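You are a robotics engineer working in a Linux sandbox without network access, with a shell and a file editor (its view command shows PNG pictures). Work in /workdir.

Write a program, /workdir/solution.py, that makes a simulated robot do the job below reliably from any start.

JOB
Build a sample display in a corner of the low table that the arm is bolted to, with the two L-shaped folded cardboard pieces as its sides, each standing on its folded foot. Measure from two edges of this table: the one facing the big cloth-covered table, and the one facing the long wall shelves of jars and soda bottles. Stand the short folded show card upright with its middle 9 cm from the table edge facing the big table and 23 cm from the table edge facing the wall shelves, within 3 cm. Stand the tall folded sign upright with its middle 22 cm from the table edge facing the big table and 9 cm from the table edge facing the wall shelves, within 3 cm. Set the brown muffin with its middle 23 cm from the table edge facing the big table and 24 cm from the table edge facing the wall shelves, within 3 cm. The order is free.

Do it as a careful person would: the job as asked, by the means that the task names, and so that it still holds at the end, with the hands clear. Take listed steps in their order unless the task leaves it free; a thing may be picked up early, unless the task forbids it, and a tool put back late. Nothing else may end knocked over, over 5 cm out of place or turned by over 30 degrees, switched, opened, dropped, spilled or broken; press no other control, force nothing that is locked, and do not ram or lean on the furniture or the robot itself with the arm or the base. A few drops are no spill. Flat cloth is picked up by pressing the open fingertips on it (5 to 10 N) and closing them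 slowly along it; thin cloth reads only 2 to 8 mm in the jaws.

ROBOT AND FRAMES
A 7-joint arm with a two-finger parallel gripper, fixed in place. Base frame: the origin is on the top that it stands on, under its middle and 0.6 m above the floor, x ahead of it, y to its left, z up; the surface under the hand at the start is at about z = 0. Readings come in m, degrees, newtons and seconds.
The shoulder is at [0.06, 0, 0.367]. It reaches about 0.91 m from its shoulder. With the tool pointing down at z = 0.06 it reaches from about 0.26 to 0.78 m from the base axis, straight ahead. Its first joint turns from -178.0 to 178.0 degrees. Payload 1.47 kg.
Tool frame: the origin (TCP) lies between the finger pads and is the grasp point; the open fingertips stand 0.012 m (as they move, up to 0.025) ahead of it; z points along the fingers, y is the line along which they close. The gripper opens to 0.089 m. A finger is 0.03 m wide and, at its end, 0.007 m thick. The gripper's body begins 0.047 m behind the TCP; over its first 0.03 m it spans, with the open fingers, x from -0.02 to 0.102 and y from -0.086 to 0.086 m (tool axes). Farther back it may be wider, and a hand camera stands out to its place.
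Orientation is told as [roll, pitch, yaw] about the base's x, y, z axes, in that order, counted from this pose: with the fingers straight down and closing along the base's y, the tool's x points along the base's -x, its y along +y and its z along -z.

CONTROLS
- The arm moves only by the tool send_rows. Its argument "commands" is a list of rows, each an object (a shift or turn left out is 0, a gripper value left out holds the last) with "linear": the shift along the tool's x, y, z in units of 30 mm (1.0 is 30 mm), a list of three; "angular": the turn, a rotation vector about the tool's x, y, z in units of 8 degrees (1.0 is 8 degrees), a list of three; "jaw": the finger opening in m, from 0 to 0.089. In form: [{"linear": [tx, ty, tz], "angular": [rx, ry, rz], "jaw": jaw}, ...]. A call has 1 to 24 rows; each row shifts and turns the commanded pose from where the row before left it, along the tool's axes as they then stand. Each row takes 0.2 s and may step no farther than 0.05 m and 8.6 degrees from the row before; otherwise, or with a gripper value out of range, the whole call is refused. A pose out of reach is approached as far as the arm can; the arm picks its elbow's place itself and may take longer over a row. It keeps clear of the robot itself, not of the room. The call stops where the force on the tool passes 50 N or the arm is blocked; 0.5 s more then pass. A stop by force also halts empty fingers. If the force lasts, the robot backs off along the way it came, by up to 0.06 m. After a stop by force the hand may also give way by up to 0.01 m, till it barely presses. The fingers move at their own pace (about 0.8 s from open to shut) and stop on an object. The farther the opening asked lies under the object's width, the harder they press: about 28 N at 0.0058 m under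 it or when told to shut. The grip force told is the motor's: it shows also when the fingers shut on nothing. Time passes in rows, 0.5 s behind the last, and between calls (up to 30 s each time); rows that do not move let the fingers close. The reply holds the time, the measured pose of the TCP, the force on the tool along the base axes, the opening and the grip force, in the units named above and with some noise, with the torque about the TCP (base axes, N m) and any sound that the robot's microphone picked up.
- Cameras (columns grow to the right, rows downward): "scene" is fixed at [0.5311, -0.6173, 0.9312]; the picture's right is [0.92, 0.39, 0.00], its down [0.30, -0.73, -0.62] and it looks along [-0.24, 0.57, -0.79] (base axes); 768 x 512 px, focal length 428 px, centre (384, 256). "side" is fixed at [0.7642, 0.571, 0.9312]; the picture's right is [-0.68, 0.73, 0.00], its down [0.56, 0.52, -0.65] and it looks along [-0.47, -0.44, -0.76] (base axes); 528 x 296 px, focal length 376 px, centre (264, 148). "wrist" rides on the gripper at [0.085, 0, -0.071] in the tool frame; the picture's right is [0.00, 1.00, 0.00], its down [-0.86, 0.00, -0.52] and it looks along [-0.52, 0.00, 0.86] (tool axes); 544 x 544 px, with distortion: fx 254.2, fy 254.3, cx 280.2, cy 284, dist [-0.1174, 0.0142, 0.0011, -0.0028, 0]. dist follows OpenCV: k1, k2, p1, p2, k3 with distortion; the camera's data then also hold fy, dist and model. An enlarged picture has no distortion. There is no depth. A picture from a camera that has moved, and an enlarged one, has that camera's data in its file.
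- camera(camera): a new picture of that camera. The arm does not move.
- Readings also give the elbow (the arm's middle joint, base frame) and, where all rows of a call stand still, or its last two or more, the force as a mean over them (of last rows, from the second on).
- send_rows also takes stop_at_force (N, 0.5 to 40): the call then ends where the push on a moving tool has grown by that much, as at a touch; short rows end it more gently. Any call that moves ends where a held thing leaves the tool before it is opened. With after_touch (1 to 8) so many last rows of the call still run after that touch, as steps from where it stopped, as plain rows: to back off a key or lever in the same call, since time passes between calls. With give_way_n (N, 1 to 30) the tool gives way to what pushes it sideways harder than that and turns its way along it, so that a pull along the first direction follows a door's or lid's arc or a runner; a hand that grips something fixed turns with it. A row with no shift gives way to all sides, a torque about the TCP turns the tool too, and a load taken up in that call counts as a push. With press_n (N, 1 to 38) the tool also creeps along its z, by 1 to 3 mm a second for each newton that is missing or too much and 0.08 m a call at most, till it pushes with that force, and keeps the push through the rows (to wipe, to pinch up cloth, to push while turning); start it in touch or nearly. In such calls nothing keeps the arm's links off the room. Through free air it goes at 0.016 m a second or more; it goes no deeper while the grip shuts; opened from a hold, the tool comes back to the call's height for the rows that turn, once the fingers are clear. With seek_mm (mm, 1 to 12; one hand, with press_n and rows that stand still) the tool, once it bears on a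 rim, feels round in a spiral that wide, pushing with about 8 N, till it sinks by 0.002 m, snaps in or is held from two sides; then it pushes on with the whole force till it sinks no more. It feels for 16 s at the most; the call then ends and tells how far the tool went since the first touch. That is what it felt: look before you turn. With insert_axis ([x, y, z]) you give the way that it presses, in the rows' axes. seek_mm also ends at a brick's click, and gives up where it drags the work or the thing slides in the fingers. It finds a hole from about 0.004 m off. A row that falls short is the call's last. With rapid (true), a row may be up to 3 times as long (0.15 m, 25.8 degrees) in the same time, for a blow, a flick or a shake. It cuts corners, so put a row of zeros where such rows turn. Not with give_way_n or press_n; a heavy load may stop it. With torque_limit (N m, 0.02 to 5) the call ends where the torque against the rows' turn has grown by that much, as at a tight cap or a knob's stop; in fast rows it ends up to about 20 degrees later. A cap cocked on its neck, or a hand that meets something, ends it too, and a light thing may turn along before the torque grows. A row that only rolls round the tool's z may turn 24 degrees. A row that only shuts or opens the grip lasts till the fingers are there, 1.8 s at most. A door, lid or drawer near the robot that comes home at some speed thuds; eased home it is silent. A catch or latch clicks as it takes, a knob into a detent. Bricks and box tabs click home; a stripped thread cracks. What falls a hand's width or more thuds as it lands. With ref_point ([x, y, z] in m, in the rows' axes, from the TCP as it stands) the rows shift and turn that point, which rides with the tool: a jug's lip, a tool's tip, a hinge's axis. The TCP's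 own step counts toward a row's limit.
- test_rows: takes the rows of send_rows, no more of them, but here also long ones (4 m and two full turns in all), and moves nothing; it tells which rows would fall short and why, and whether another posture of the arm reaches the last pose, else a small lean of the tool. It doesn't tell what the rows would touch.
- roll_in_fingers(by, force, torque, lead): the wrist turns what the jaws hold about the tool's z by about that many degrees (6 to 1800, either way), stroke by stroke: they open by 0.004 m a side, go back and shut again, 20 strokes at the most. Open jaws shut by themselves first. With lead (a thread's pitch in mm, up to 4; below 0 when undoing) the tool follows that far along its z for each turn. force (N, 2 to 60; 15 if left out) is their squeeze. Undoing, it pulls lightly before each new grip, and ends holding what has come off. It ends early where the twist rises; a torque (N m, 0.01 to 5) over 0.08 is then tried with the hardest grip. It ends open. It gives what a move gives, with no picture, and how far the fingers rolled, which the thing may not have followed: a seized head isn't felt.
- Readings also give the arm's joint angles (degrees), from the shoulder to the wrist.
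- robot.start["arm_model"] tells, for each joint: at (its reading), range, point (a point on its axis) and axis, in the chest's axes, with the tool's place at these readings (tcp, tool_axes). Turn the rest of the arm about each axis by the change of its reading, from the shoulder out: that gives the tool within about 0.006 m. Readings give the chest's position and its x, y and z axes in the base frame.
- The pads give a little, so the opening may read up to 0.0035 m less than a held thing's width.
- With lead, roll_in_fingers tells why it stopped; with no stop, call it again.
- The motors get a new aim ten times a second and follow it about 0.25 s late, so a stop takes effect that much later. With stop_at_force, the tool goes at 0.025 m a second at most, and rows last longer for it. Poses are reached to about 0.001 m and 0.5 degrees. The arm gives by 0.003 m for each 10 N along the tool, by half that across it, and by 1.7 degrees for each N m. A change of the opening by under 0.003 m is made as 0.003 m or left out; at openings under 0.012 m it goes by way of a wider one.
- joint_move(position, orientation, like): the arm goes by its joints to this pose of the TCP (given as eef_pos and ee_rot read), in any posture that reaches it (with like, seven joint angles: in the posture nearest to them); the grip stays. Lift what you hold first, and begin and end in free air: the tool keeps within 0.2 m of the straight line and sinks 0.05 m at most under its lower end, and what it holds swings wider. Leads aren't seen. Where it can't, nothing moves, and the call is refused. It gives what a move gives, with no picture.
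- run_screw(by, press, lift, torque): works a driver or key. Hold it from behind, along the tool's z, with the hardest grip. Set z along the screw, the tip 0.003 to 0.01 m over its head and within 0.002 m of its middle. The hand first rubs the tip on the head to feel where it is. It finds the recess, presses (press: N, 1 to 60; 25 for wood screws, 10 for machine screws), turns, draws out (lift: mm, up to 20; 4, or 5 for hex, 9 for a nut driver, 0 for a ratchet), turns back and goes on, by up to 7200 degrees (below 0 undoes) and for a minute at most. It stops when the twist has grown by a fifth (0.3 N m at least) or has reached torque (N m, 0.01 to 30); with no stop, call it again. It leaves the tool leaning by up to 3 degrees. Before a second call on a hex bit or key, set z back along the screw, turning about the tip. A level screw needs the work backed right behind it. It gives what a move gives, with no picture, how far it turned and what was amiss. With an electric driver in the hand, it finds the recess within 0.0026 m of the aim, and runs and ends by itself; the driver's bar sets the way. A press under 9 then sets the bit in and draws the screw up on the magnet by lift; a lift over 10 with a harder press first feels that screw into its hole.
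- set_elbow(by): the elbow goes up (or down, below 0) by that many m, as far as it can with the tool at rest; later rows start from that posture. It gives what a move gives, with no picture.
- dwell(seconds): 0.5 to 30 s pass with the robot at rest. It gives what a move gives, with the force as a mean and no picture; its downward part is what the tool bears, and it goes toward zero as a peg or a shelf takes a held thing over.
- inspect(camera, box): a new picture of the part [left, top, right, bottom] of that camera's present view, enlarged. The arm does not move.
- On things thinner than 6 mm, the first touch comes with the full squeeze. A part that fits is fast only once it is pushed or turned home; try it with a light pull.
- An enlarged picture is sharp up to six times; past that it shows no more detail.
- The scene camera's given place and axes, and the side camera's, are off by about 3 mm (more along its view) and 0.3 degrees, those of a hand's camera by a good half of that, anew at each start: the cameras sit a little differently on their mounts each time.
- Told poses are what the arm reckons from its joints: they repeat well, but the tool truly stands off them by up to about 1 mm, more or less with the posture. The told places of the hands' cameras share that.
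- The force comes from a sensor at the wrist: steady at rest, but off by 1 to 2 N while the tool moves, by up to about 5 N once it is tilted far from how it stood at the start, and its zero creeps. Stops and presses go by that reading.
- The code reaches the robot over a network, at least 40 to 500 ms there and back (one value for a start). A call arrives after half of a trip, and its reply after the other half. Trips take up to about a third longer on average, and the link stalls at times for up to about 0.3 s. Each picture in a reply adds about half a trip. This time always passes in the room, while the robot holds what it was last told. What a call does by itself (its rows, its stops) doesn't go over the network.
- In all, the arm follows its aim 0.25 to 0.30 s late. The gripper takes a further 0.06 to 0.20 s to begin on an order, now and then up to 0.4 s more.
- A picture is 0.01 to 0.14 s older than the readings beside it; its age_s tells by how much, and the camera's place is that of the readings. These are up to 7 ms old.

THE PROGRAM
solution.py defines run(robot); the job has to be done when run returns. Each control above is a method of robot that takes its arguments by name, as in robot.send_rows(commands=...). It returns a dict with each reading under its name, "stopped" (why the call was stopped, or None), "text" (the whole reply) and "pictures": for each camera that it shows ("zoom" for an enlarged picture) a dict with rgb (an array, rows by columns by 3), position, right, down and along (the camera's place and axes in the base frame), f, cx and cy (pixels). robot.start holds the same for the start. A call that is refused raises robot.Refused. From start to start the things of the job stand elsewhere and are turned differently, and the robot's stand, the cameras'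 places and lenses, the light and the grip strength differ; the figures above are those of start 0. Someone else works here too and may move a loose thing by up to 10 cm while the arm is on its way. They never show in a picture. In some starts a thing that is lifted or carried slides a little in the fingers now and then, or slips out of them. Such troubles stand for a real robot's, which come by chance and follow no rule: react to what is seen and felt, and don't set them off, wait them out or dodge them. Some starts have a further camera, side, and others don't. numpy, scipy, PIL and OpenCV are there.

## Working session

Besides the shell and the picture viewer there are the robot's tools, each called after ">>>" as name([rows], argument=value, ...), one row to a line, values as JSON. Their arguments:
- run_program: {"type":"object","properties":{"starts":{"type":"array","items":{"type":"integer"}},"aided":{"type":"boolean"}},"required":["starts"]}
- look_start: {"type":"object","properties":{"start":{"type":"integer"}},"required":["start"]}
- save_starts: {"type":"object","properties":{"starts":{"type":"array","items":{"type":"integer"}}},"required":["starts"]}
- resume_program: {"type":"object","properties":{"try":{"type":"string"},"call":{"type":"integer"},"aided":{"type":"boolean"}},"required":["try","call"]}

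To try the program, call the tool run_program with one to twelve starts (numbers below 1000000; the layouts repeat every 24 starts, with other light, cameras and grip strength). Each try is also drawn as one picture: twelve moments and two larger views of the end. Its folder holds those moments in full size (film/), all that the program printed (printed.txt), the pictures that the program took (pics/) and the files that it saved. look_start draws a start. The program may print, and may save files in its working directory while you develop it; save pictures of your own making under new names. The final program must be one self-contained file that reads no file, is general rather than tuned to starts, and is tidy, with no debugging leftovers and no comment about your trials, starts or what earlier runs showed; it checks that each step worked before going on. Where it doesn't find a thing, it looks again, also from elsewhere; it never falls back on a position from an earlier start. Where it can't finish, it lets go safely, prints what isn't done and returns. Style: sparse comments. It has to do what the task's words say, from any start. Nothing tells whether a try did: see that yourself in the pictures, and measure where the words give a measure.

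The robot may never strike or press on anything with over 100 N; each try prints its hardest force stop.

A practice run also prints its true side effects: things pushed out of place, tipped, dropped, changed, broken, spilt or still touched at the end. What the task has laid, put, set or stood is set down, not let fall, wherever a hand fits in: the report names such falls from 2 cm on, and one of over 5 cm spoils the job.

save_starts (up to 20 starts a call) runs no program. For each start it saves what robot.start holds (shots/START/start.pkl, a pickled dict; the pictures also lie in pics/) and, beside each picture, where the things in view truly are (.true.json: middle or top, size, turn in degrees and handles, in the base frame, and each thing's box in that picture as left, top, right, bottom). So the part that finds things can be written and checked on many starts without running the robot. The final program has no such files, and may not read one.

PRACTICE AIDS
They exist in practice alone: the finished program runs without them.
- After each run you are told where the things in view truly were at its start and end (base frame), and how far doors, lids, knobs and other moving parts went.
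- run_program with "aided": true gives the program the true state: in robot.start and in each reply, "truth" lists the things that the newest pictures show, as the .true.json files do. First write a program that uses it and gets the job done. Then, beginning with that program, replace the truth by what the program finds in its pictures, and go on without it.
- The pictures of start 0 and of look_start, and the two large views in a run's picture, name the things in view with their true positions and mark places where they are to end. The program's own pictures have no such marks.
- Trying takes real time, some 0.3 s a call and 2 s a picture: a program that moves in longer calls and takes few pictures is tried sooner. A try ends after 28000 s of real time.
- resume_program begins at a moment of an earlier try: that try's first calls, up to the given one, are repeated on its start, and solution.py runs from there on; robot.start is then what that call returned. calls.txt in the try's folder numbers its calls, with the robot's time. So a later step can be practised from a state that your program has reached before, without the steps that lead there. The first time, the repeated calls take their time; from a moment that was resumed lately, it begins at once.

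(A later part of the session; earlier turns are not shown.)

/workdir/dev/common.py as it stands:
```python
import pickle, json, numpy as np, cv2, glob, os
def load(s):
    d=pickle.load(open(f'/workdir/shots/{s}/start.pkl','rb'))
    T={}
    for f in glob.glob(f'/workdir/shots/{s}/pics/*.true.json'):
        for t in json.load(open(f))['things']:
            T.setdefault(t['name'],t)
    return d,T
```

View /workdir/dev/m0.png

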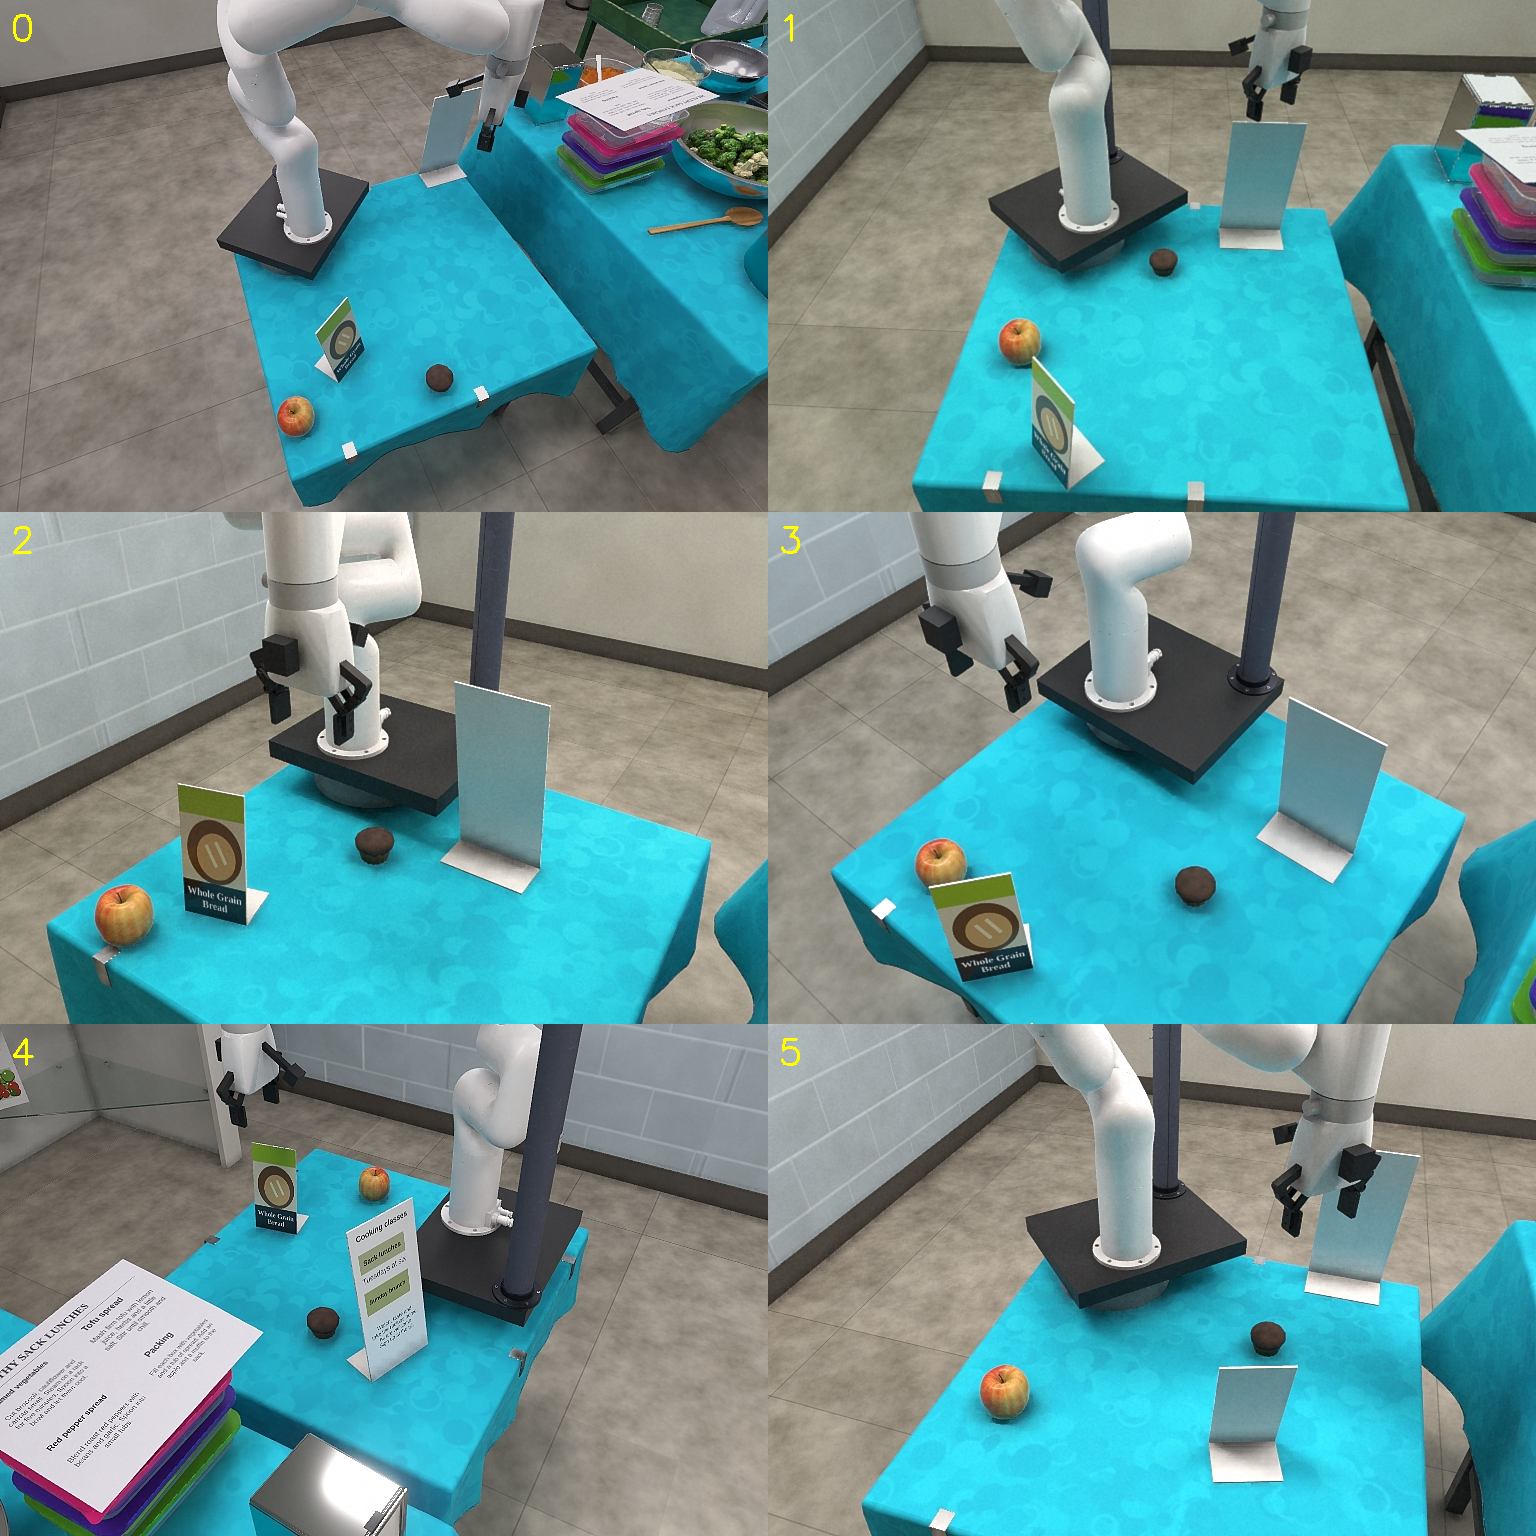

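View /workdir/dev/m1.png

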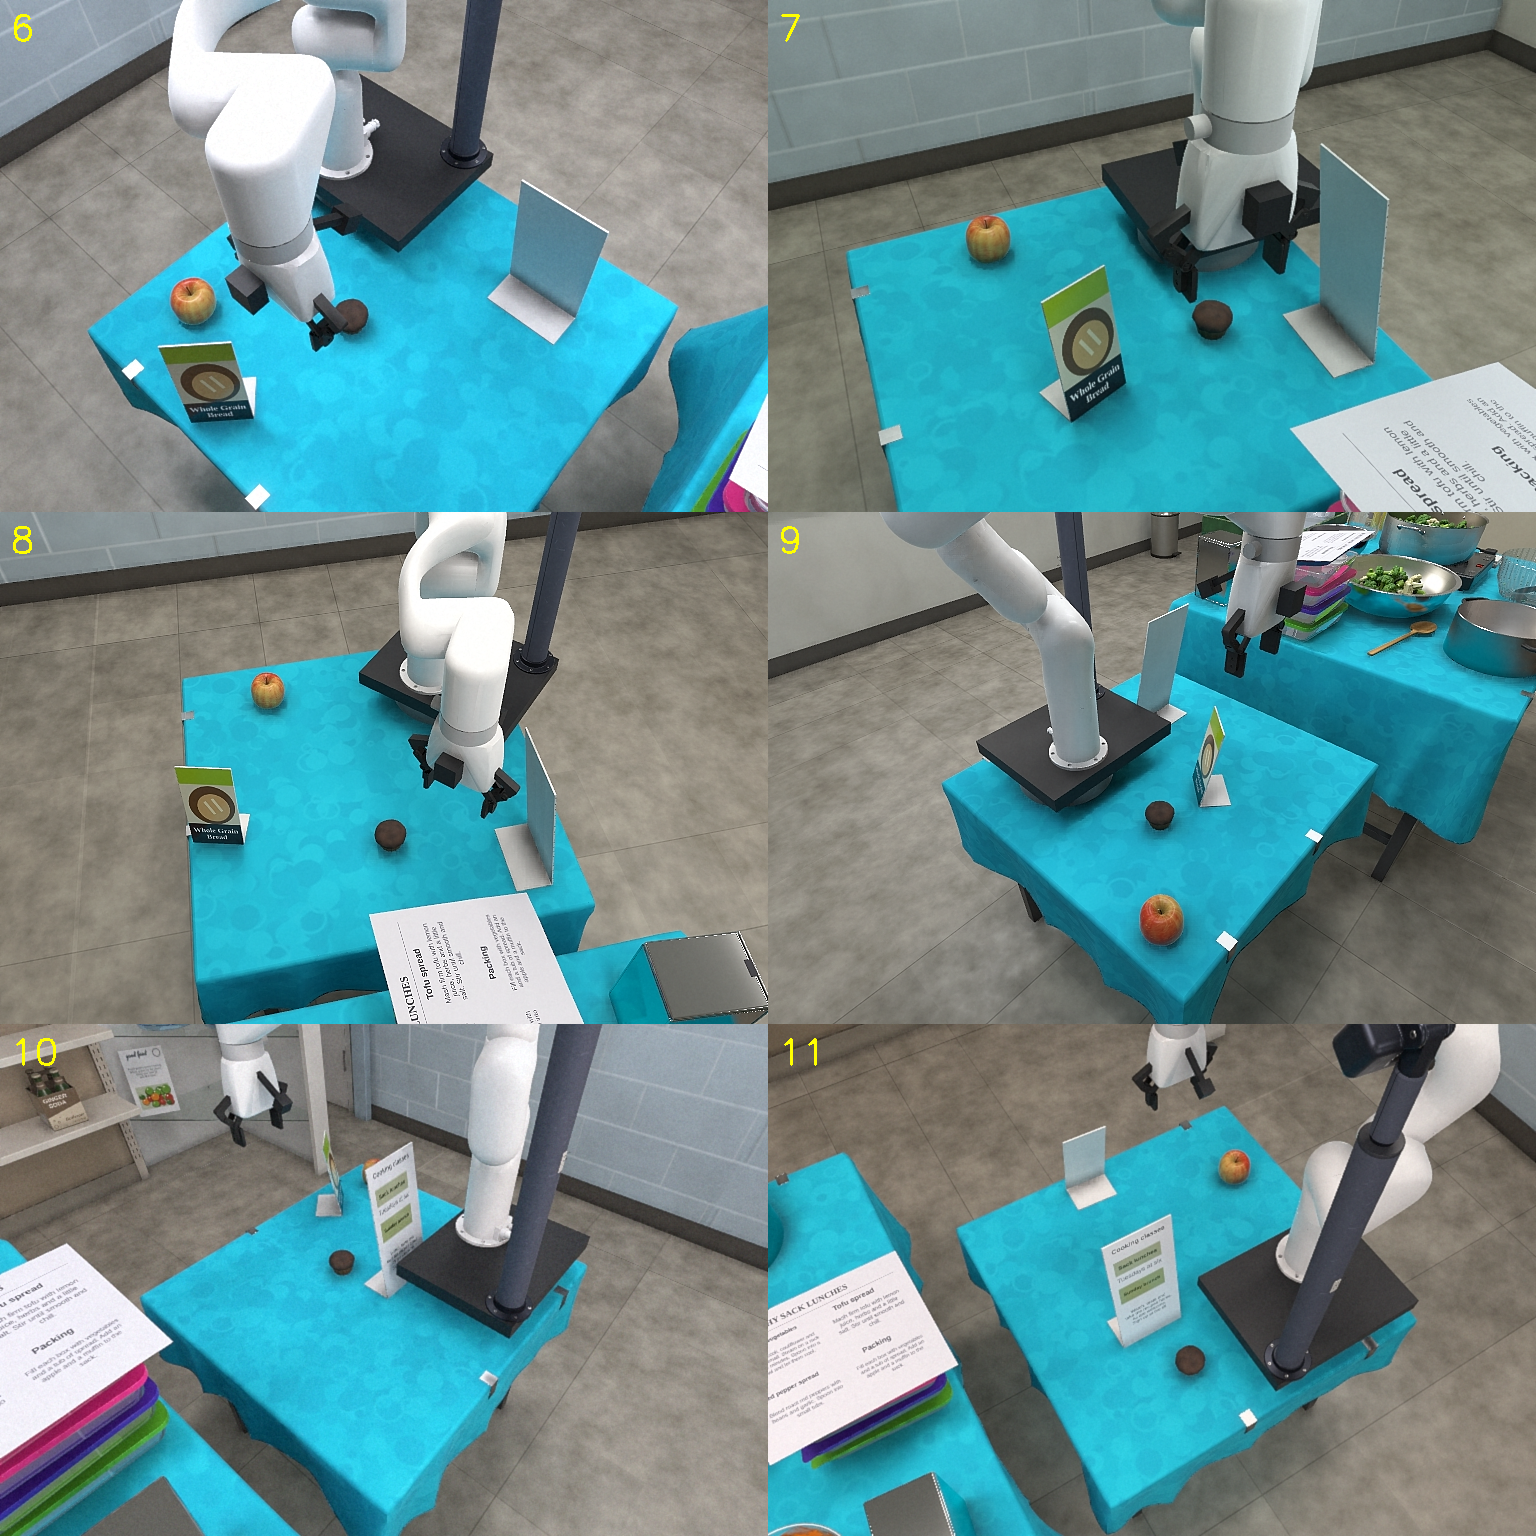

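View /workdir/dev/m2.png

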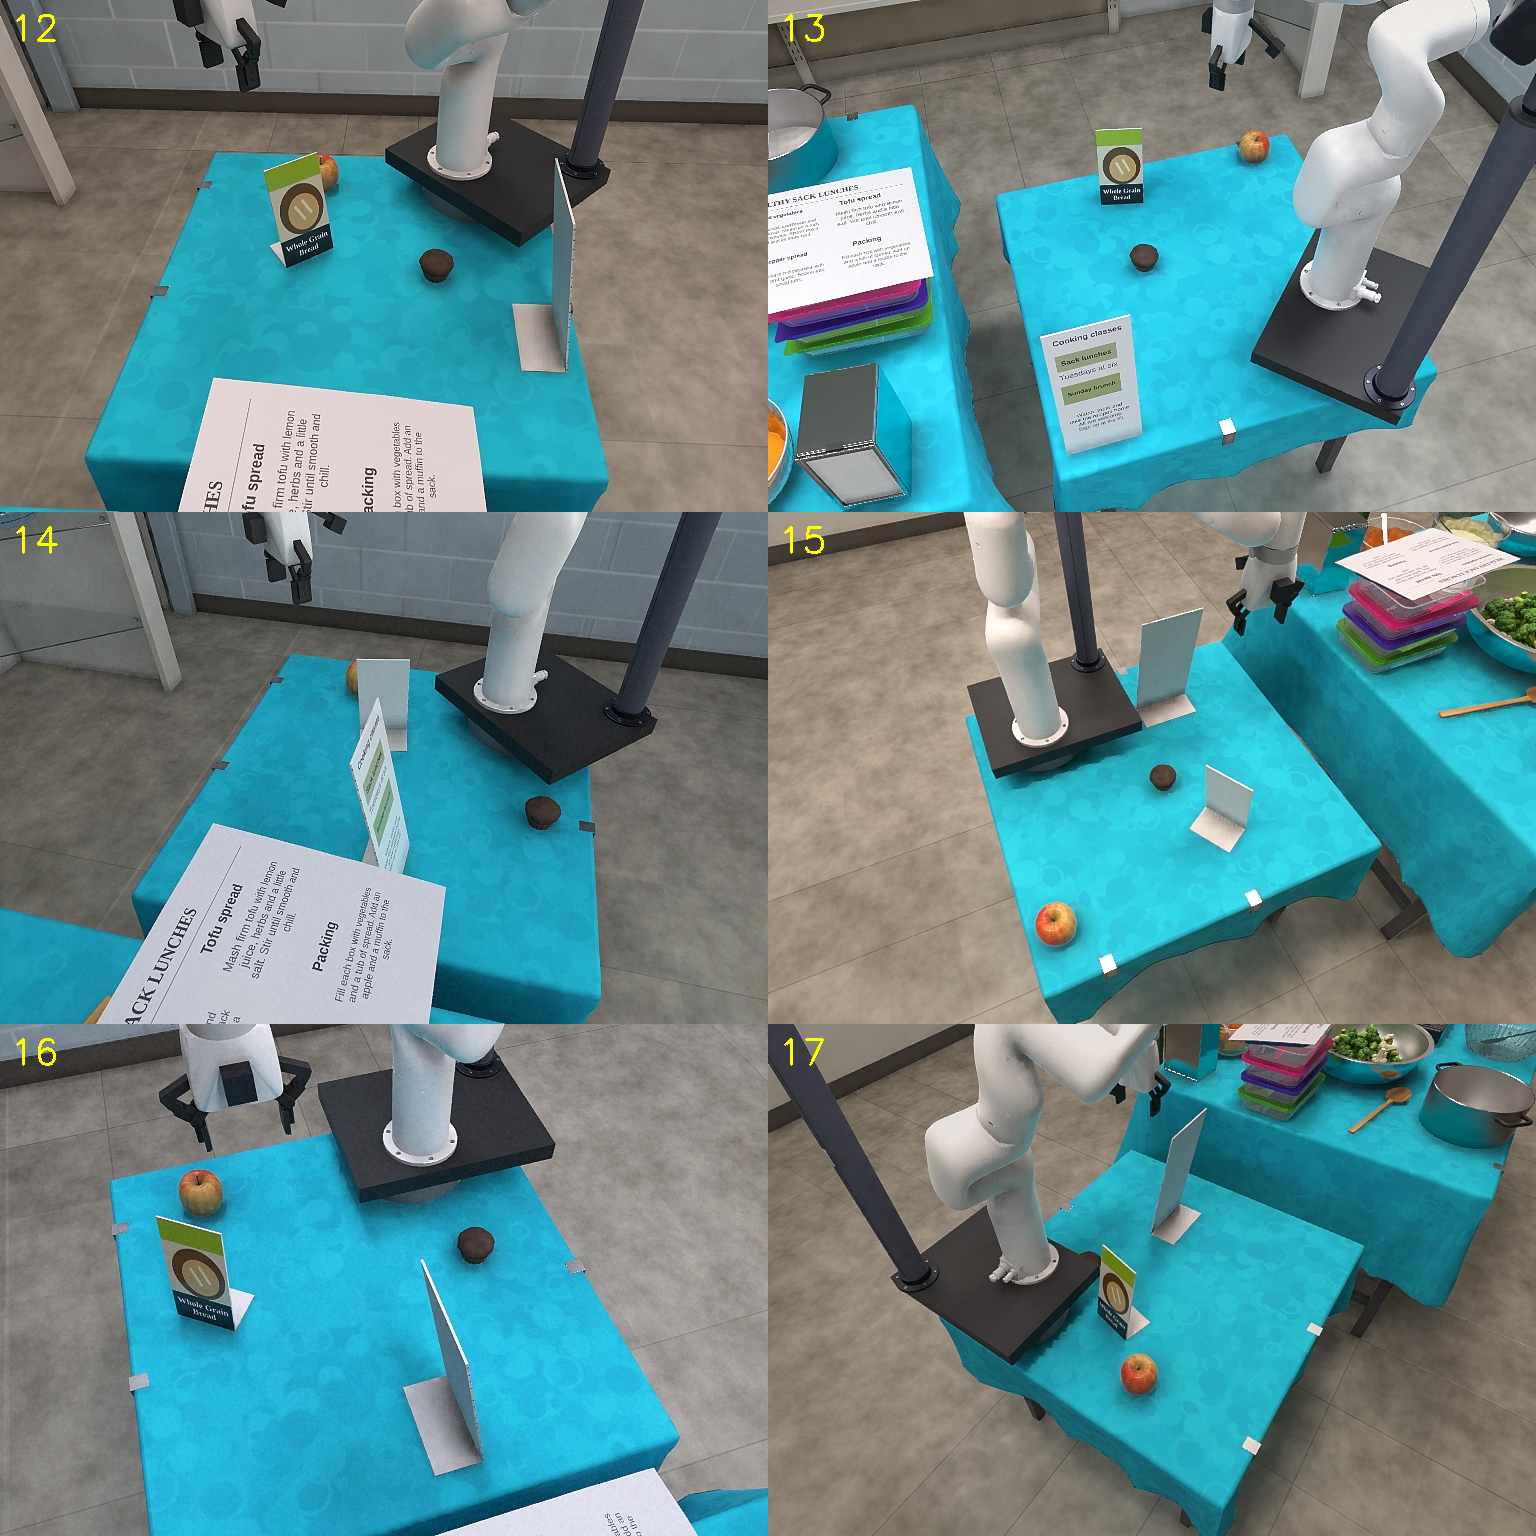

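View /workdir/dev/m3.png

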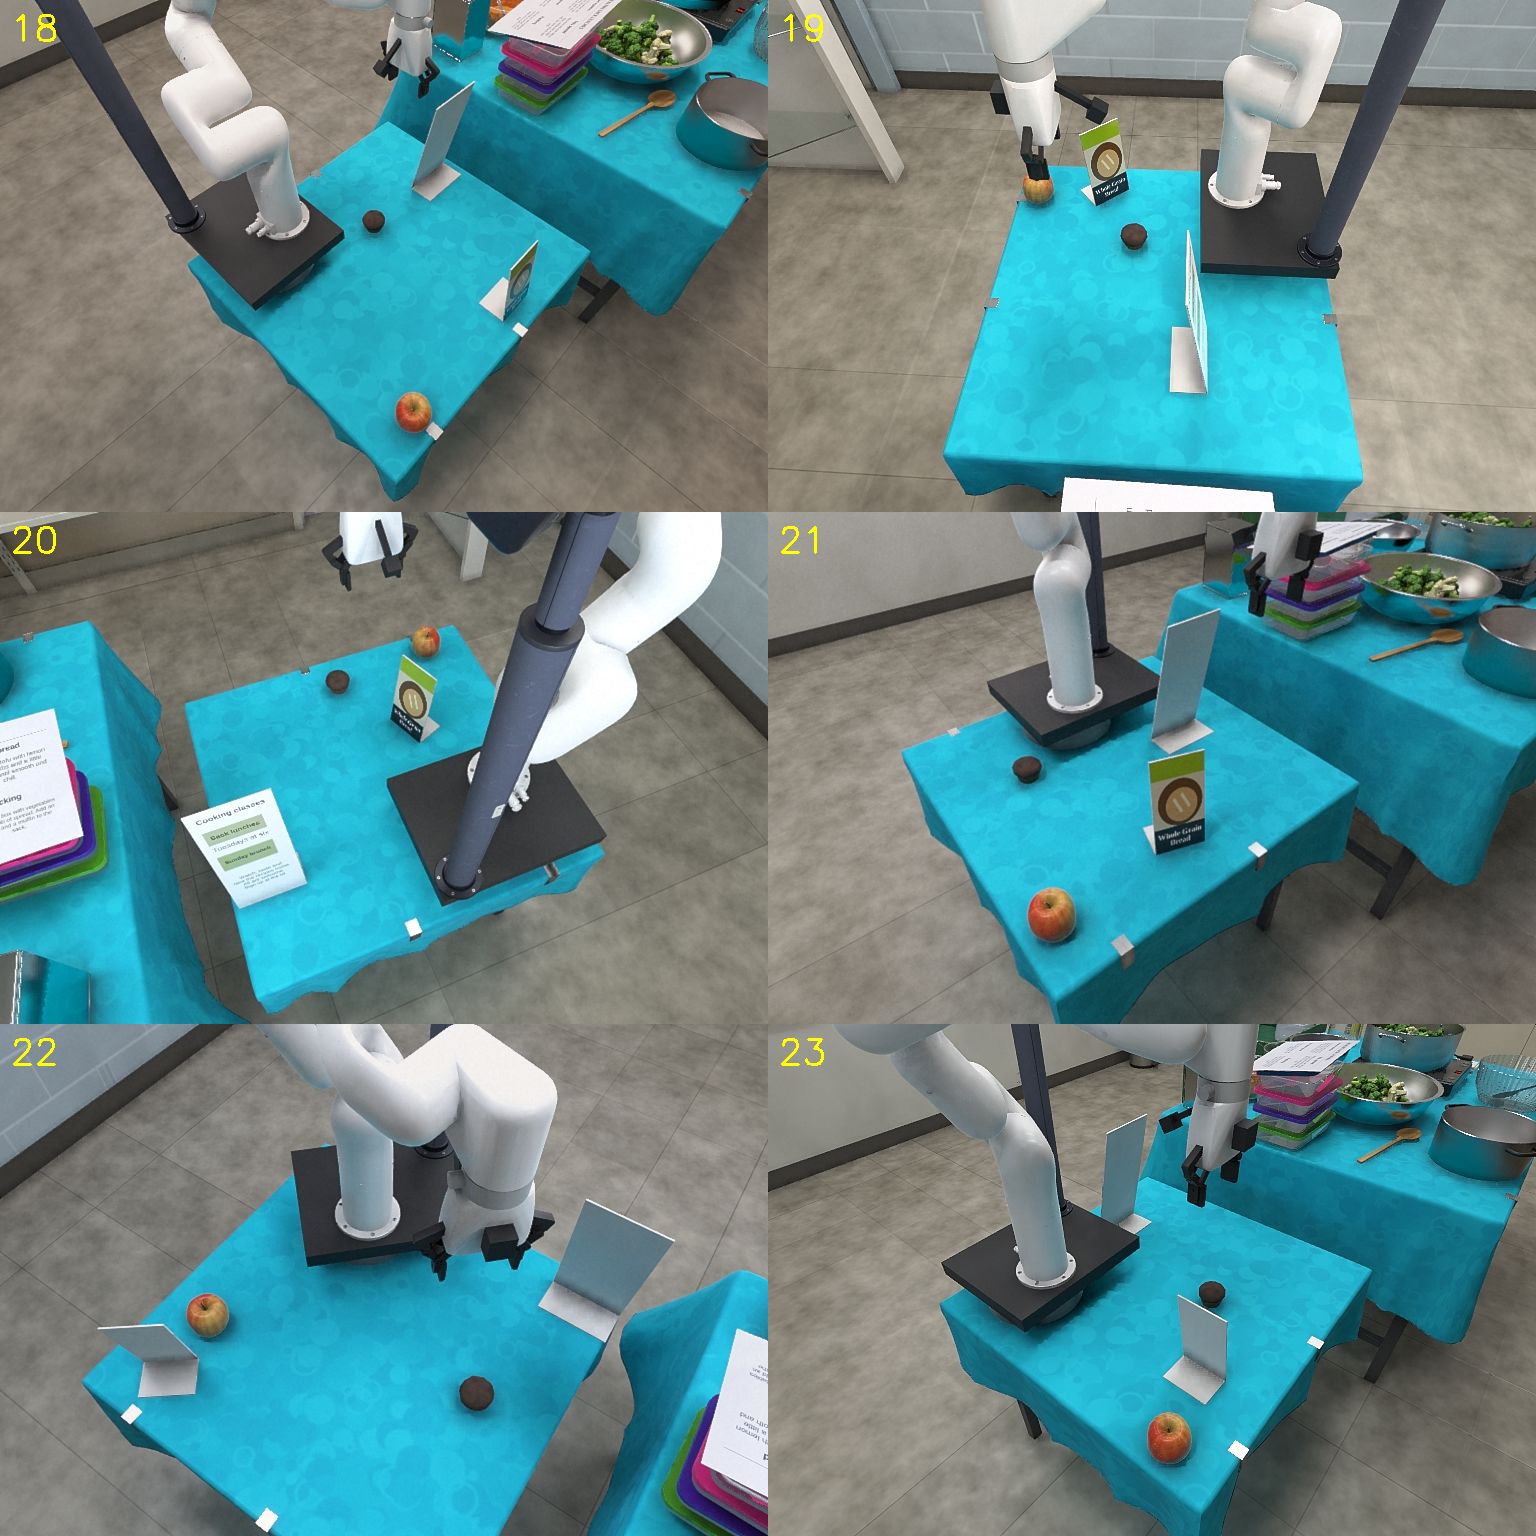

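```bash
cd /workdir/dev; cat >> common.py <<'E'
def proj(c,P):
    P=np.asarray(P,float)-c['position']
    z=P@c['along']; x=P@c['right']/z; y=P@c['down']/z
    if 'dist' in c:
        k1,k2,p1,p2,k3=c['dist']; r2=np.minimum(x*x+y*y,4); k=1+k1*r2+k2*r2**2+k3*r2**3
        x,y=x*k+2*p1*x*y+p2*(r2+2*x*x), y*k+p1*(r2+2*y*y)+2*p2*x*y
    u=c['cx']+c['f']*x; v=c['cy']+c.get('fy',c['f'])*y
    u=np.where(z>0.01,u,-1e4); v=np.where(z>0.01,v,-1e4)
    return np.stack([u,v],-1)
def tframe(T):
    t=T['low side table']; a=np.radians(t['yaw'])
    U=-np.array([np.cos(a),np.sin(a),0]); V=np.array([-np.sin(a),np.cos(a),0])
    return np.array(t['top']),U,V
E
python3 -c "
from common import *
ims=[]
for s in [0,1,3,8,9,12,15,19,20]:
    d,T=load(s); C,U,V=tframe(T); c=d['pictures']['scene']
    g=np.arange(-0.5,0.5,0.002); uu,vv=np.meshgrid(g,g)
    p=proj(c,C+uu[...,None]*U+vv[...,None]*V).astype(np.float32)-0.5
    im=cv2.remap(c['rgb'],p[...,0],p[...,1],cv2.INTER_LINEAR)
    f=lambda x:int(round((x+0.5)/0.002))
    cv2.rectangle(im,(f(-.35),f(-.33)),(f(.35),f(.33)),(255,0,0),1)
    cv2.rectangle(im,(f(-.37),f(-.36)),(f(.37),f(.36)),(255,255,0),1)
    cv2.putText(im,str(s),(10,40),0,1.2,(255,255,0),2); ims.append(im)
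cv2.imwrite('r.png',np.vstack([np.hstack(ims[i:i+3]) for i in (0,3,6)])[:,:,::-1])
for s in range(24):
    d,T=load(s); C,U,V=tframe(T)
    f=lambda p:np.round([(np.array(p)-C)@U,(np.array(p)-C)@V],3)
    print(s,T['low side table']['yaw'],'base',f([0,0,0]),'j1',f([0.06,0,0]),[ (n[:5],f(T[n]['centre'])) for n in ['bread show card','class sign','muffin','recipe sheet'] if n in T], 'goals',[np.round((C+u*U+v*V)[:2],2) for u,v in[(.28,.13),(.15,.27)]])
"
```

```text
0 -135.0 base [-0.21 -0.22] j1 [-0.168 -0.177] [('bread', array([-0.202,  0.157])), ('class', array([ 0.31 , -0.317])), ('muffi', array([-0.018,  0.298])), ('recip', array([ 0.631, -0.037]))] goals [array([0.59, 0.1 ]), array([ 0.6 , -0.09])]
1 -135.0 base [-0.21 -0.22] j1 [-0.168 -0.177] [('bread', array([-0.143,  0.305])), ('class', array([ 0.186, -0.237])), ('muffi', array([-0.007, -0.124]))] goals [array([0.59, 0.1 ]), array([ 0.6 , -0.09])]
2 -90.0 base [-0.21 -0.22] j1 [-0.21 -0.16] [('bread', array([-0.187,  0.192])), ('class', array([ 0.097, -0.099])), ('muffi', array([-0.068, -0.018]))] goals [array([0.35, 0.49]), array([0.49, 0.36])]
3 -90.0 base [-0.21 -0.22] j1 [-0.21 -0.16] [('bread', array([-0.065,  0.301])), ('class', array([ 0.192, -0.137])), ('muffi', array([0.104, 0.046]))] goals [array([0.35, 0.49]), array([0.49, 0.36])]
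4 -90.0 base [-0.16 -0.22] j1 [-0.16 -0.16] [('bread', array([-0.068,  0.257])), ('class', array([ 0.17 , -0.142])), ('muffi', array([ 0.18 , -0.008]))] goals [array([0.35, 0.44]), array([0.49, 0.31])]
5 -135.0 base [-0.21 -0.22] j1 [-0.168 -0.177] [('bread', array([0.123, 0.143])), ('class', array([ 0.231, -0.313])), ('muffi', array([ 0.115, -0.102]))] goals [array([0.59, 0.1 ]), array([ 0.6 , -0.09])]
6 -90.0 base [-0.26 -0.22] j1 [-0.26 -0.16] [('bread', array([-0.095,  0.29 ])), ('class', array([ 0.18 , -0.185])), ('muffi', array([-0.036,  0.05 ]))] goals [array([0.35, 0.54]), array([0.49, 0.41])]
7 180.0 base [-0.16 -0.22] j1 [-0.1  -0.22] [('bread', array([0.093, 0.097])), ('class', array([ 0.157, -0.273])), ('muffi', array([ 0.067, -0.123])), ('recip', array([ 0.631, -0.037]))] goals [array([ 0.44, -0.35]), array([ 0.31, -0.49])]
8 -135.0 base [-0.21 -0.22] j1 [-0.168 -0.177] [('bread', array([0.07 , 0.298])), ('class', array([ 0.253, -0.264])), ('muffi', array([ 0.168, -0.023])), ('recip', array([ 0.631, -0.037]))] goals [array([0.59, 0.1 ]), array([ 0.6 , -0.09])]
9 -90.0 base [-0.16 -0.17] j1 [-0.16 -0.11] [('bread', array([0.023, 0.119])), ('class', array([ 0.155, -0.149])), ('muffi', array([-0.127,  0.096]))] goals [array([0.3 , 0.44]), array([0.44, 0.31])]
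10 -90.0 base [-0.21 -0.22] j1 [-0.21 -0.16] [('bread', array([-0.152,  0.28 ])), ('class', array([-0.048, -0.037])), ('muffi', array([0.015, 0.073]))] goals [array([0.35, 0.49]), array([0.49, 0.36])]
11 -90.0 base [-0.21 -0.22] j1 [-0.21 -0.16] [('bread', array([0.057, 0.294])), ('class', array([ 0.124, -0.065])), ('muffi', array([ 0.099, -0.204]))] goals [array([0.35, 0.49]), array([0.49, 0.36])]
12 -135.0 base [-0.26 -0.22] j1 [-0.217 -0.177] [('bread', array([-0.064,  0.12 ])), ('class', array([ 0.134, -0.301])), ('muffi', array([-0.003, -0.134]))] goals [array([0.63, 0.13]), array([ 0.64, -0.06])]
13 -135.0 base [-0.26 -0.22] j1 [-0.217 -0.177] [('bread', array([0.088, 0.279])), ('class', array([ 0.284, -0.289])), ('muffi', array([0.097, 0.054]))] goals [array([0.63, 0.13]), array([ 0.64, -0.06])]
14 -135.0 base [-0.21 -0.22] j1 [-0.168 -0.177] [('bread', array([-0.091,  0.057])), ('class', array([ 0.244, -0.018])), ('muffi', array([ 0.066, -0.272]))] goals [array([0.59, 0.1 ]), array([ 0.6 , -0.09])]
15 -90.0 base [-0.21 -0.22] j1 [-0.21 -0.16] [('bread', array([0.068, 0.19 ])), ('class', array([ 0.11 , -0.173])), ('muffi', array([0.008, 0.033])), ('recip', array([ 0.631, -0.037]))] goals [array([0.35, 0.49]), array([0.49, 0.36])]
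16 180.0 base [-0.26 -0.17] j1 [-0.2  -0.17] [('bread', array([-0.042,  0.224])), ('class', array([ 0.257, -0.05 ])), ('muffi', array([-0.014, -0.206]))] goals [array([ 0.54, -0.3 ]), array([ 0.41, -0.44])]
17 180.0 base [-0.26 -0.22] j1 [-0.2  -0.22] [('bread', array([-0.151, -0.01 ])), ('class', array([ 0.171, -0.073])), ('muffi', array([-0.084, -0.161]))] goals [array([ 0.54, -0.35]), array([ 0.41, -0.49])]
18 180.0 base [-0.21 -0.22] j1 [-0.15 -0.22] [('bread', array([0.098, 0.281])), ('class', array([ 0.28 , -0.083])), ('muffi', array([ 0.038, -0.099])), ('recip', array([ 0.631, -0.036]))] goals [array([ 0.49, -0.35]), array([ 0.36, -0.49])]
19 -90.0 base [-0.21 -0.22] j1 [-0.21 -0.16] [('bread', array([-0.29 ,  0.154])), ('class', array([ 0.168, -0.065])), ('muffi', array([-0.121,  0.066]))] goals [array([0.35, 0.49]), array([0.49, 0.36])]
20 -90.0 base [-0.21 -0.22] j1 [-0.21 -0.16] [('bread', array([-0.138,  0.092])), ('class', array([ 0.295, -0.16 ])), ('muffi', array([-0.002,  0.265]))] goals [array([0.35, 0.49]), array([0.49, 0.36])]
21 -90.0 base [-0.01 -0.22] j1 [-0.01 -0.16] [('bread', array([-0.04 ,  0.232])), ('class', array([0.179, 0.004])), ('muffi', array([-0.182, -0.091]))] goals [array([0.35, 0.29]), array([0.49, 0.16])]
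22 -135.0 base [-0.161 -0.22 ] j1 [-0.118 -0.177] [('bread', array([-0.245,  0.269])), ('class', array([ 0.308, -0.28 ])), ('muffi', array([ 0.232, -0.007]))] goals [array([0.56, 0.06]), array([ 0.57, -0.13])]
23 -90.0 base [-0.21 -0.22] j1 [-0.21 -0.16] [('bread', array([-0.177,  0.212])), ('class', array([ 0.112, -0.223])), ('muffi', array([0.023, 0.117]))] goals [array([0.35, 0.49]), array([0.49, 0.36])]
```

View /workdir/dev/r.png

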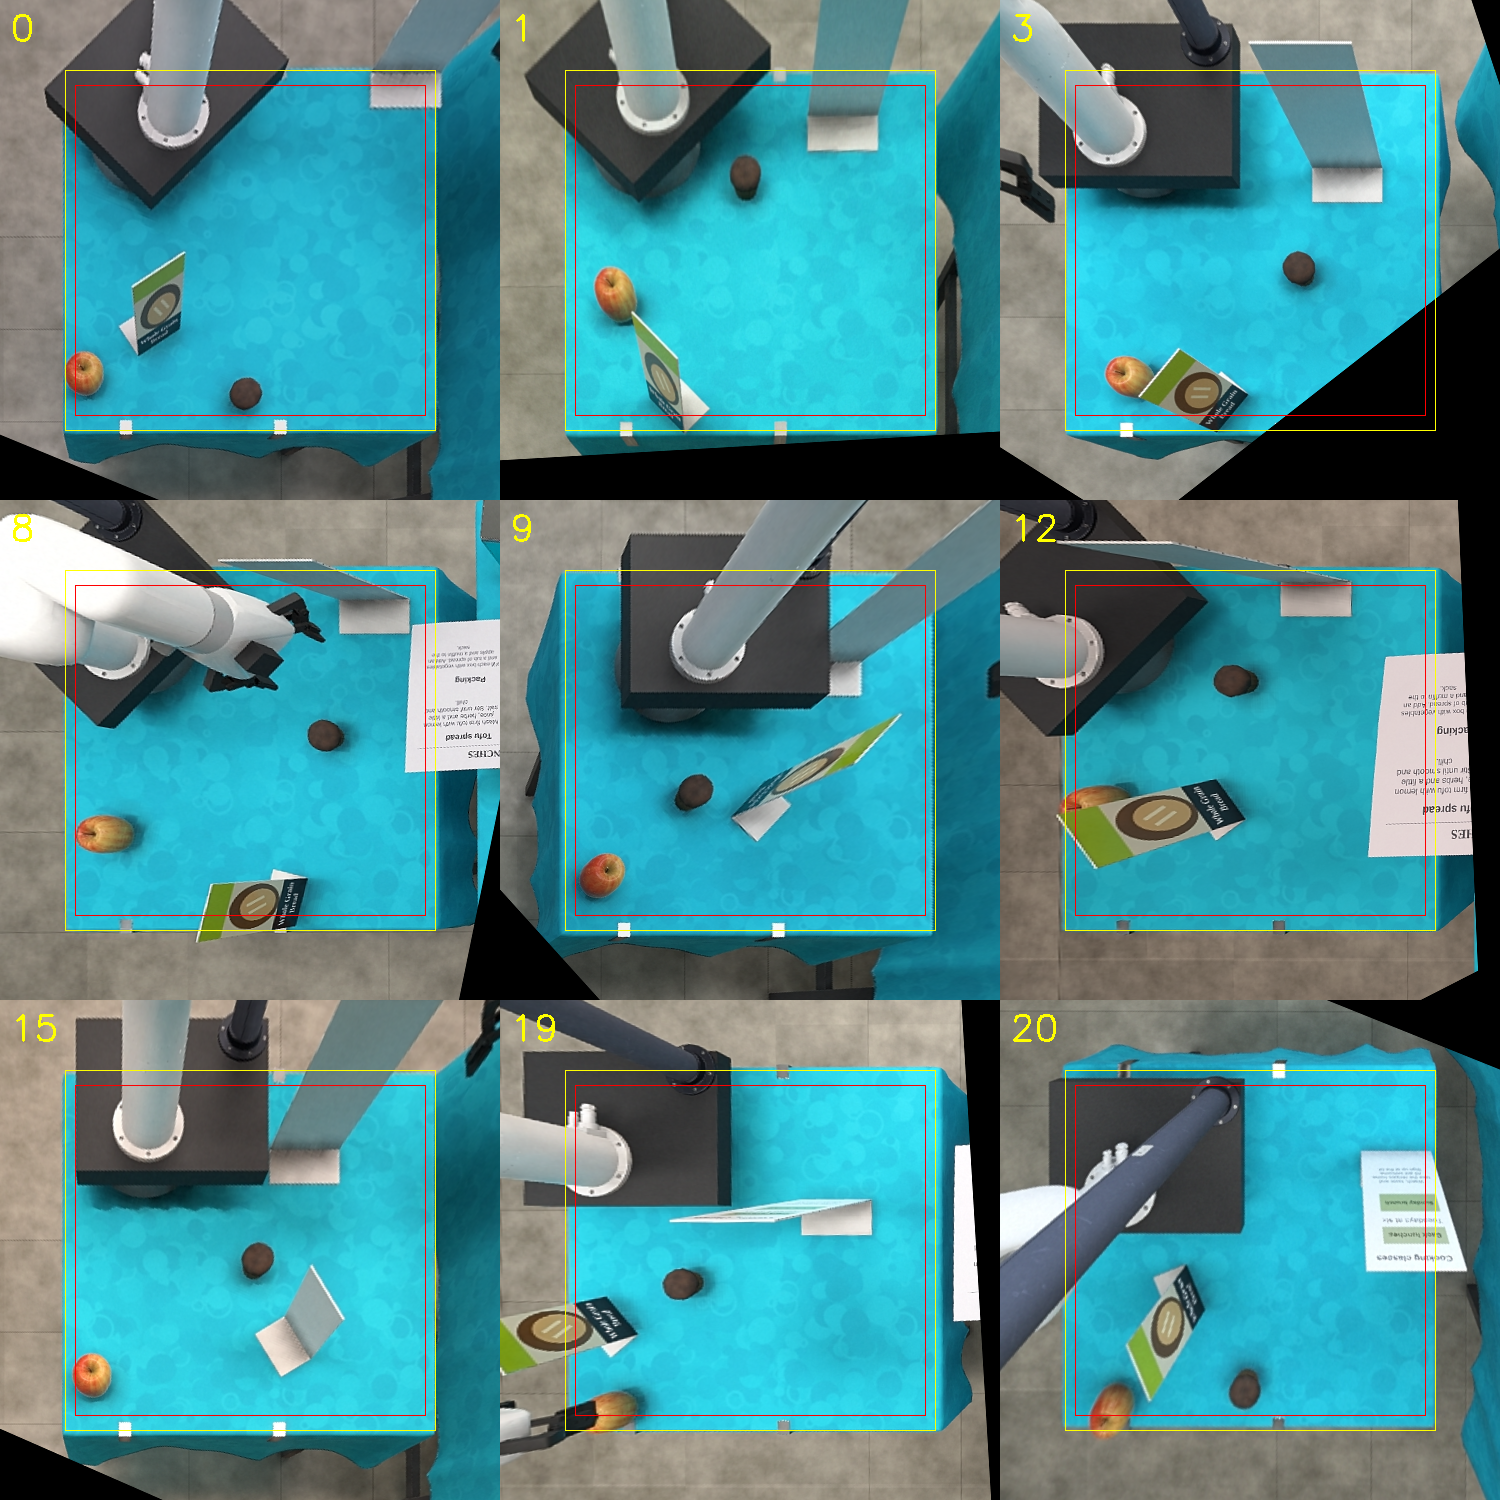

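```bash
cd /workdir; cat > dev/exp_base.py <<'E'
import numpy as np, time, pickle
from scipy.spatial.transform import Rotation as Rot
R0=np.diag([-1.,1,-1])
def rot(r,p,y): return Rot.from_euler('xyz',[r,p,y],degrees=True).as_matrix()@R0
class A:
    def __init__(s,robot):
        s.r=robot; s.last=robot.start; s.T={}; s.up(robot.start)
    def up(s,x):
        s.last=x
        for t in x.get('truth',[]) or []: s.T[t['name']]=t
        return x
    @property
    def p(s): return np.array(s.last['eef_pos'])
    @property
    def R(s): return rot(*s.last['ee_rot'])
    def show(s,tag):
        x=s.last; print(tag,'t',x['time'],x['eef_pos'],x['ee_rot'],'F',x['contact_force'],'M',x['moment'],'w',x['gripper_width'],'g',x['grip_force'],'q',x['joint angles'],x['stopped'],list(x.get('pictures',{})))
    def go(s,p,R=None,step=0.04,turn=8,jaw=None,**kw):
        p=np.array(p,float); p0,Ra=s.p,s.R; R=Ra if R is None else R
        rv=Rot.from_matrix(Ra.T@R).as_rotvec()
        n=int(max(1,np.ceil(np.linalg.norm(p-p0)/step),np.ceil(np.degrees(np.linalg.norm(rv))/turn)))
        rows=[]
        for i in range(n):
            Ri=Ra@Rot.from_rotvec(rv*i/n).as_matrix()
            rows.append({'linear':(Ri.T@(p-p0)/n/0.03).tolist(),'angular':(np.degrees(rv)/n/8).tolist()})
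            if jaw is not None: rows[-1]['jaw']=jaw
        for i in range(0,n,24): s.up(s.r.send_rows(commands=rows[i:i+24],**kw))
        return s.last
    def jaw(s,w,n=1): return s.up(s.r.send_rows(commands=[{'jaw':w}]*n))
    def cam(s,c): return s.up(s.r.camera(camera=c))
E
cat dev/exp_base.py > solution.py; cat >> solution.py <<'E'
def run(robot):
    a=A(robot); T=a.T
    t0=time.time()
    a.go([*a.p[:2],0.5]); a.show('up'); print(a.last['text'], list(a.last), time.time()-t0)
    a.go([0.4,0,0.5],rot(0,0,-90)); a.show('yaw'); a.cam('wrist'); a.cam('scene')
    m=np.array(T['muffin']['centre'])
    a.go([m[0],m[1],0.4],rot(0,0,-120)); a.show('over')
    a.go([m[0],m[1],0.12]); a.show('over'); a.cam('wrist')
    a.go([m[0],m[1],0.030],step=0.02); a.show('down'); a.cam('wrist')
    def zoom(c,P,r):
        k=robot.start['pictures'][c]; d=np.array(P)-k['position']; z=d@k['along']; u=k['cx']+k['f']*(d@k['right'])/z; v=k['cy']+k['f']*(d@k['down'])/z; r=k['f']*r/z
        a.up(robot.inspect(camera=c,box=[int(u-r),int(v-r),int(u+r),int(v+r)]))
    for w in [0.072,0.068,0.065,0.062,0.059,0.056]:
        a.jaw(w); a.show(f'jaw {w}')
        if a.last['grip_force']>3: break
    print(a.last['text'])
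    a.cam('wrist'); zoom('side',a.p+[0,0,0.08],0.16); zoom('scene',a.p+[0,0,0.08],0.2)
    a.go(a.p+[0,0,0.02],step=0.01); a.show('lift'); a.cam('scene'); print(T['muffin'])
    a.go([0.488,0.007,0.05],step=0.02); a.show('carry'); a.cam('scene'); print(T['muffin'])
    a.go([0.488,0.007,0.030],step=0.01); a.show('set'); a.jaw(0.089); a.show('open')
    a.go([0.488,0.007,0.42]); a.show('up')
    c=T['bread show card']; y=np.radians(c['yaw']); n=np.array([-np.sin(y),np.cos(y),0])
    g=np.array(c['centre'])-0.034*n
    a.go([g[0],g[1],0.42],rot(0,0,c['yaw']-180)); a.show('over card'); a.cam('wrist')
    a.go([g[0],g[1],0.26]); a.cam('wrist')
    a.go([g[0],g[1],0.175],step=0.02); a.show('at card'); a.cam('wrist')
    a.jaw(0.02); a.show('j'); a.jaw(0.0); a.show('shut'); a.cam('wrist'); a.cam('scene'); print(T['bread show card'])
    a.go(a.p+[0,0,0.015],step=0.01); a.show('lift'); a.cam('wrist'); zoom('scene',a.p+[0,0,0.0],0.22); print(T['bread show card'])
    a.up(robot.dwell(seconds=1)); a.show('dwell')
    a.go(a.p-[0,0,0.022],step=0.003,stop_at_force=3); a.show('set'); print(a.last['text'])
    a.jaw(0.06); a.show('open'); a.go([*a.p[:2],0.42]); a.cam('scene'); print(T['bread show card'])
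    print(time.time()-t0)
E
```

```text
(no output)
```

>>> run_program(starts=[0], aided=true)

```text
start 0: the program crashed; ended at 5 s after 4 calls; force stops 0; side effects: none; picture: runs/003_start0/film.png
truly, at the start (base frame, m): bread show card middle [0.272, -0.261, 0.099], turned 78.0 degrees; low side table top [0.304, -0.007, 0.0], turned -135.0 degrees; class sign middle [0.299, 0.437, 0.153], turned -135.0 degrees; muffin middle [0.502, -0.231, 0.025], turned 177.0 degrees; recipe sheet middle [0.724, 0.465, 0.37], its own corners [[0.741, 0.64, 0.355], [0.553, 0.435, 0.343], [0.708, 0.29, 0.382], [0.897, 0.495, 0.392]], 100% lying open; blue lunch box lid middle [0.731, 0.468, 0.355], turned -133.0 degrees; lunch box middle [0.733, 0.462, 0.317], turned -133.0 degrees; pink lunch box lid middle [0.735, 0.465, 0.29], turned -136.0 degrees; lunch box middle [0.735, 0.462, 0.269], turned -136.0 degrees; purple lunch box lid middle [0.737, 0.465, 0.241], turned -134.0 degrees; lunch box middle [0.736, 0.462, 0.221], turned -134.0 degrees; green lunch box lid middle [0.738, 0.465, 0.193], turned -137.0 degrees; dip tub lid middle [0.792, 0.466, 0.335], turned -132.0 degrees; dip tub lid middle [0.792, 0.466, 0.326], turned -132.0 degrees; lunch box middle [0.738, 0.462, 0.173], turned -137.0 degrees; dip tub middle [0.792, 0.466, 0.312], turned -132.0 degrees
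truly, at the end (base frame, m): bread show card middle [0.272, -0.261, 0.099], turned 78.0 degrees; low side table top [0.304, -0.007, 0.0], turned -135.0 degrees; class sign middle [0.299, 0.437, 0.153], turned -135.0 degrees; muffin middle [0.502, -0.231, 0.025], turned 177.0 degrees
up t 1.4 [0.4432, 0.1916, 0.4999] [0.0, 0.0, 0.1] F [-0.3, -0.1, 0.2] M [0.03, -0.04, -0.01] w 0.0887 g 0.0 q [59.8, -9.3, -29.5, 97.1, -4.5, 91.0, -149.6] None []
time: 1.4
eef_pos: [0.4432, 0.1916, 0.4999]
ee_rot: [0.0, 0.0, 0.1]
contact_force: [-0.3, -0.1, 0.2]
moment: [0.03, -0.04, -0.01]
gripper_width: 0.0887
grip_force: 0.0
joint angles: [59.8, -9.3, -29.5, 97.1, -4.5, 91.0, -149.6]
elbow: [0.0812, -0.0148, 0.6641]
joints allow a turn about the tool's z of: [330.0, -30.0]
chest position: [0.0, 0.0, 0.3671]
chest axes: [[1.0, 0.0, 0.0], [0.0, 1.0, 0.0], [0.0, 0.0, 1.0]] ['stopped', 'text', 'time', 'eef_pos', 'ee_rot', 'contact_force', 'moment', 'gripper_width', 'grip_force', 'joint angles', 'elbow', "joints allow a turn about the tool's z of", 'chest position', 'chest axes', 'truth', 'pictures'] 1.9250497817993164
yaw t 4.5 [0.4005, -0.0004, 0.5001] [-0.3, 0.1, -90.1] F [-0.2, 0.1, 0.3] M [-0.02, -0.02, 0.0] w 0.0887 g 0.1 q [36.8, -28.2, -25.9, 111.7, -11.8, 94.3, -77.1] None []
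Traceback (most recent call last):
  File "solution.py", line 37, in run
    a.go([m[0],m[1],0.4],rot(0,0,-120)); a.show('over')
    ~~~~^^^^^^^^^^^^^^^^^^^^^^^^^^^^^^^
  File "solution.py", line 19, in go
    p=np.array(p,float); p0,Ra=s.p,s.R; R=Ra if R is None else R
                               ^^^
  File "solution.py", line 13, in p
    def p(s): return np.array(s.last['eef_pos'])
                              ~~~~~~^^^^^^^^^^^
KeyError: 'eef_pos'
```

```bash
cd /workdir; sed -i "s/^        s.last=x$/        s.last=x if 'eef_pos' in x else s.last; s.pic=x/" dev/exp_base.py solution.py; ls -R runs/003_start0 | head -40; cat runs/003_start0/calls.txt | cut -c1-200
```

```text
runs/003_start0:
calls.txt
film
film.png
pics
printed.txt
solution.py

runs/003_start0/film:
00_0s.png
01_0s.png
02_0s.png
03_5s.png
04_5s.png
05_5s.png
06_5s.png
07_5s.png
08_5s.png
09_5s.png
10_5s.png
11_5s.png

runs/003_start0/pics:
000_scene.json
000_scene.png
000_side.json
000_side.png
000_wrist.json
000_wrist.png
003_wrist.json
003_wrist.png
004_scene.json
004_scene.png
1 1.4 s send_rows
2 4.5 s send_rows
3 4.7 s camera
4 4.9 s camera
```

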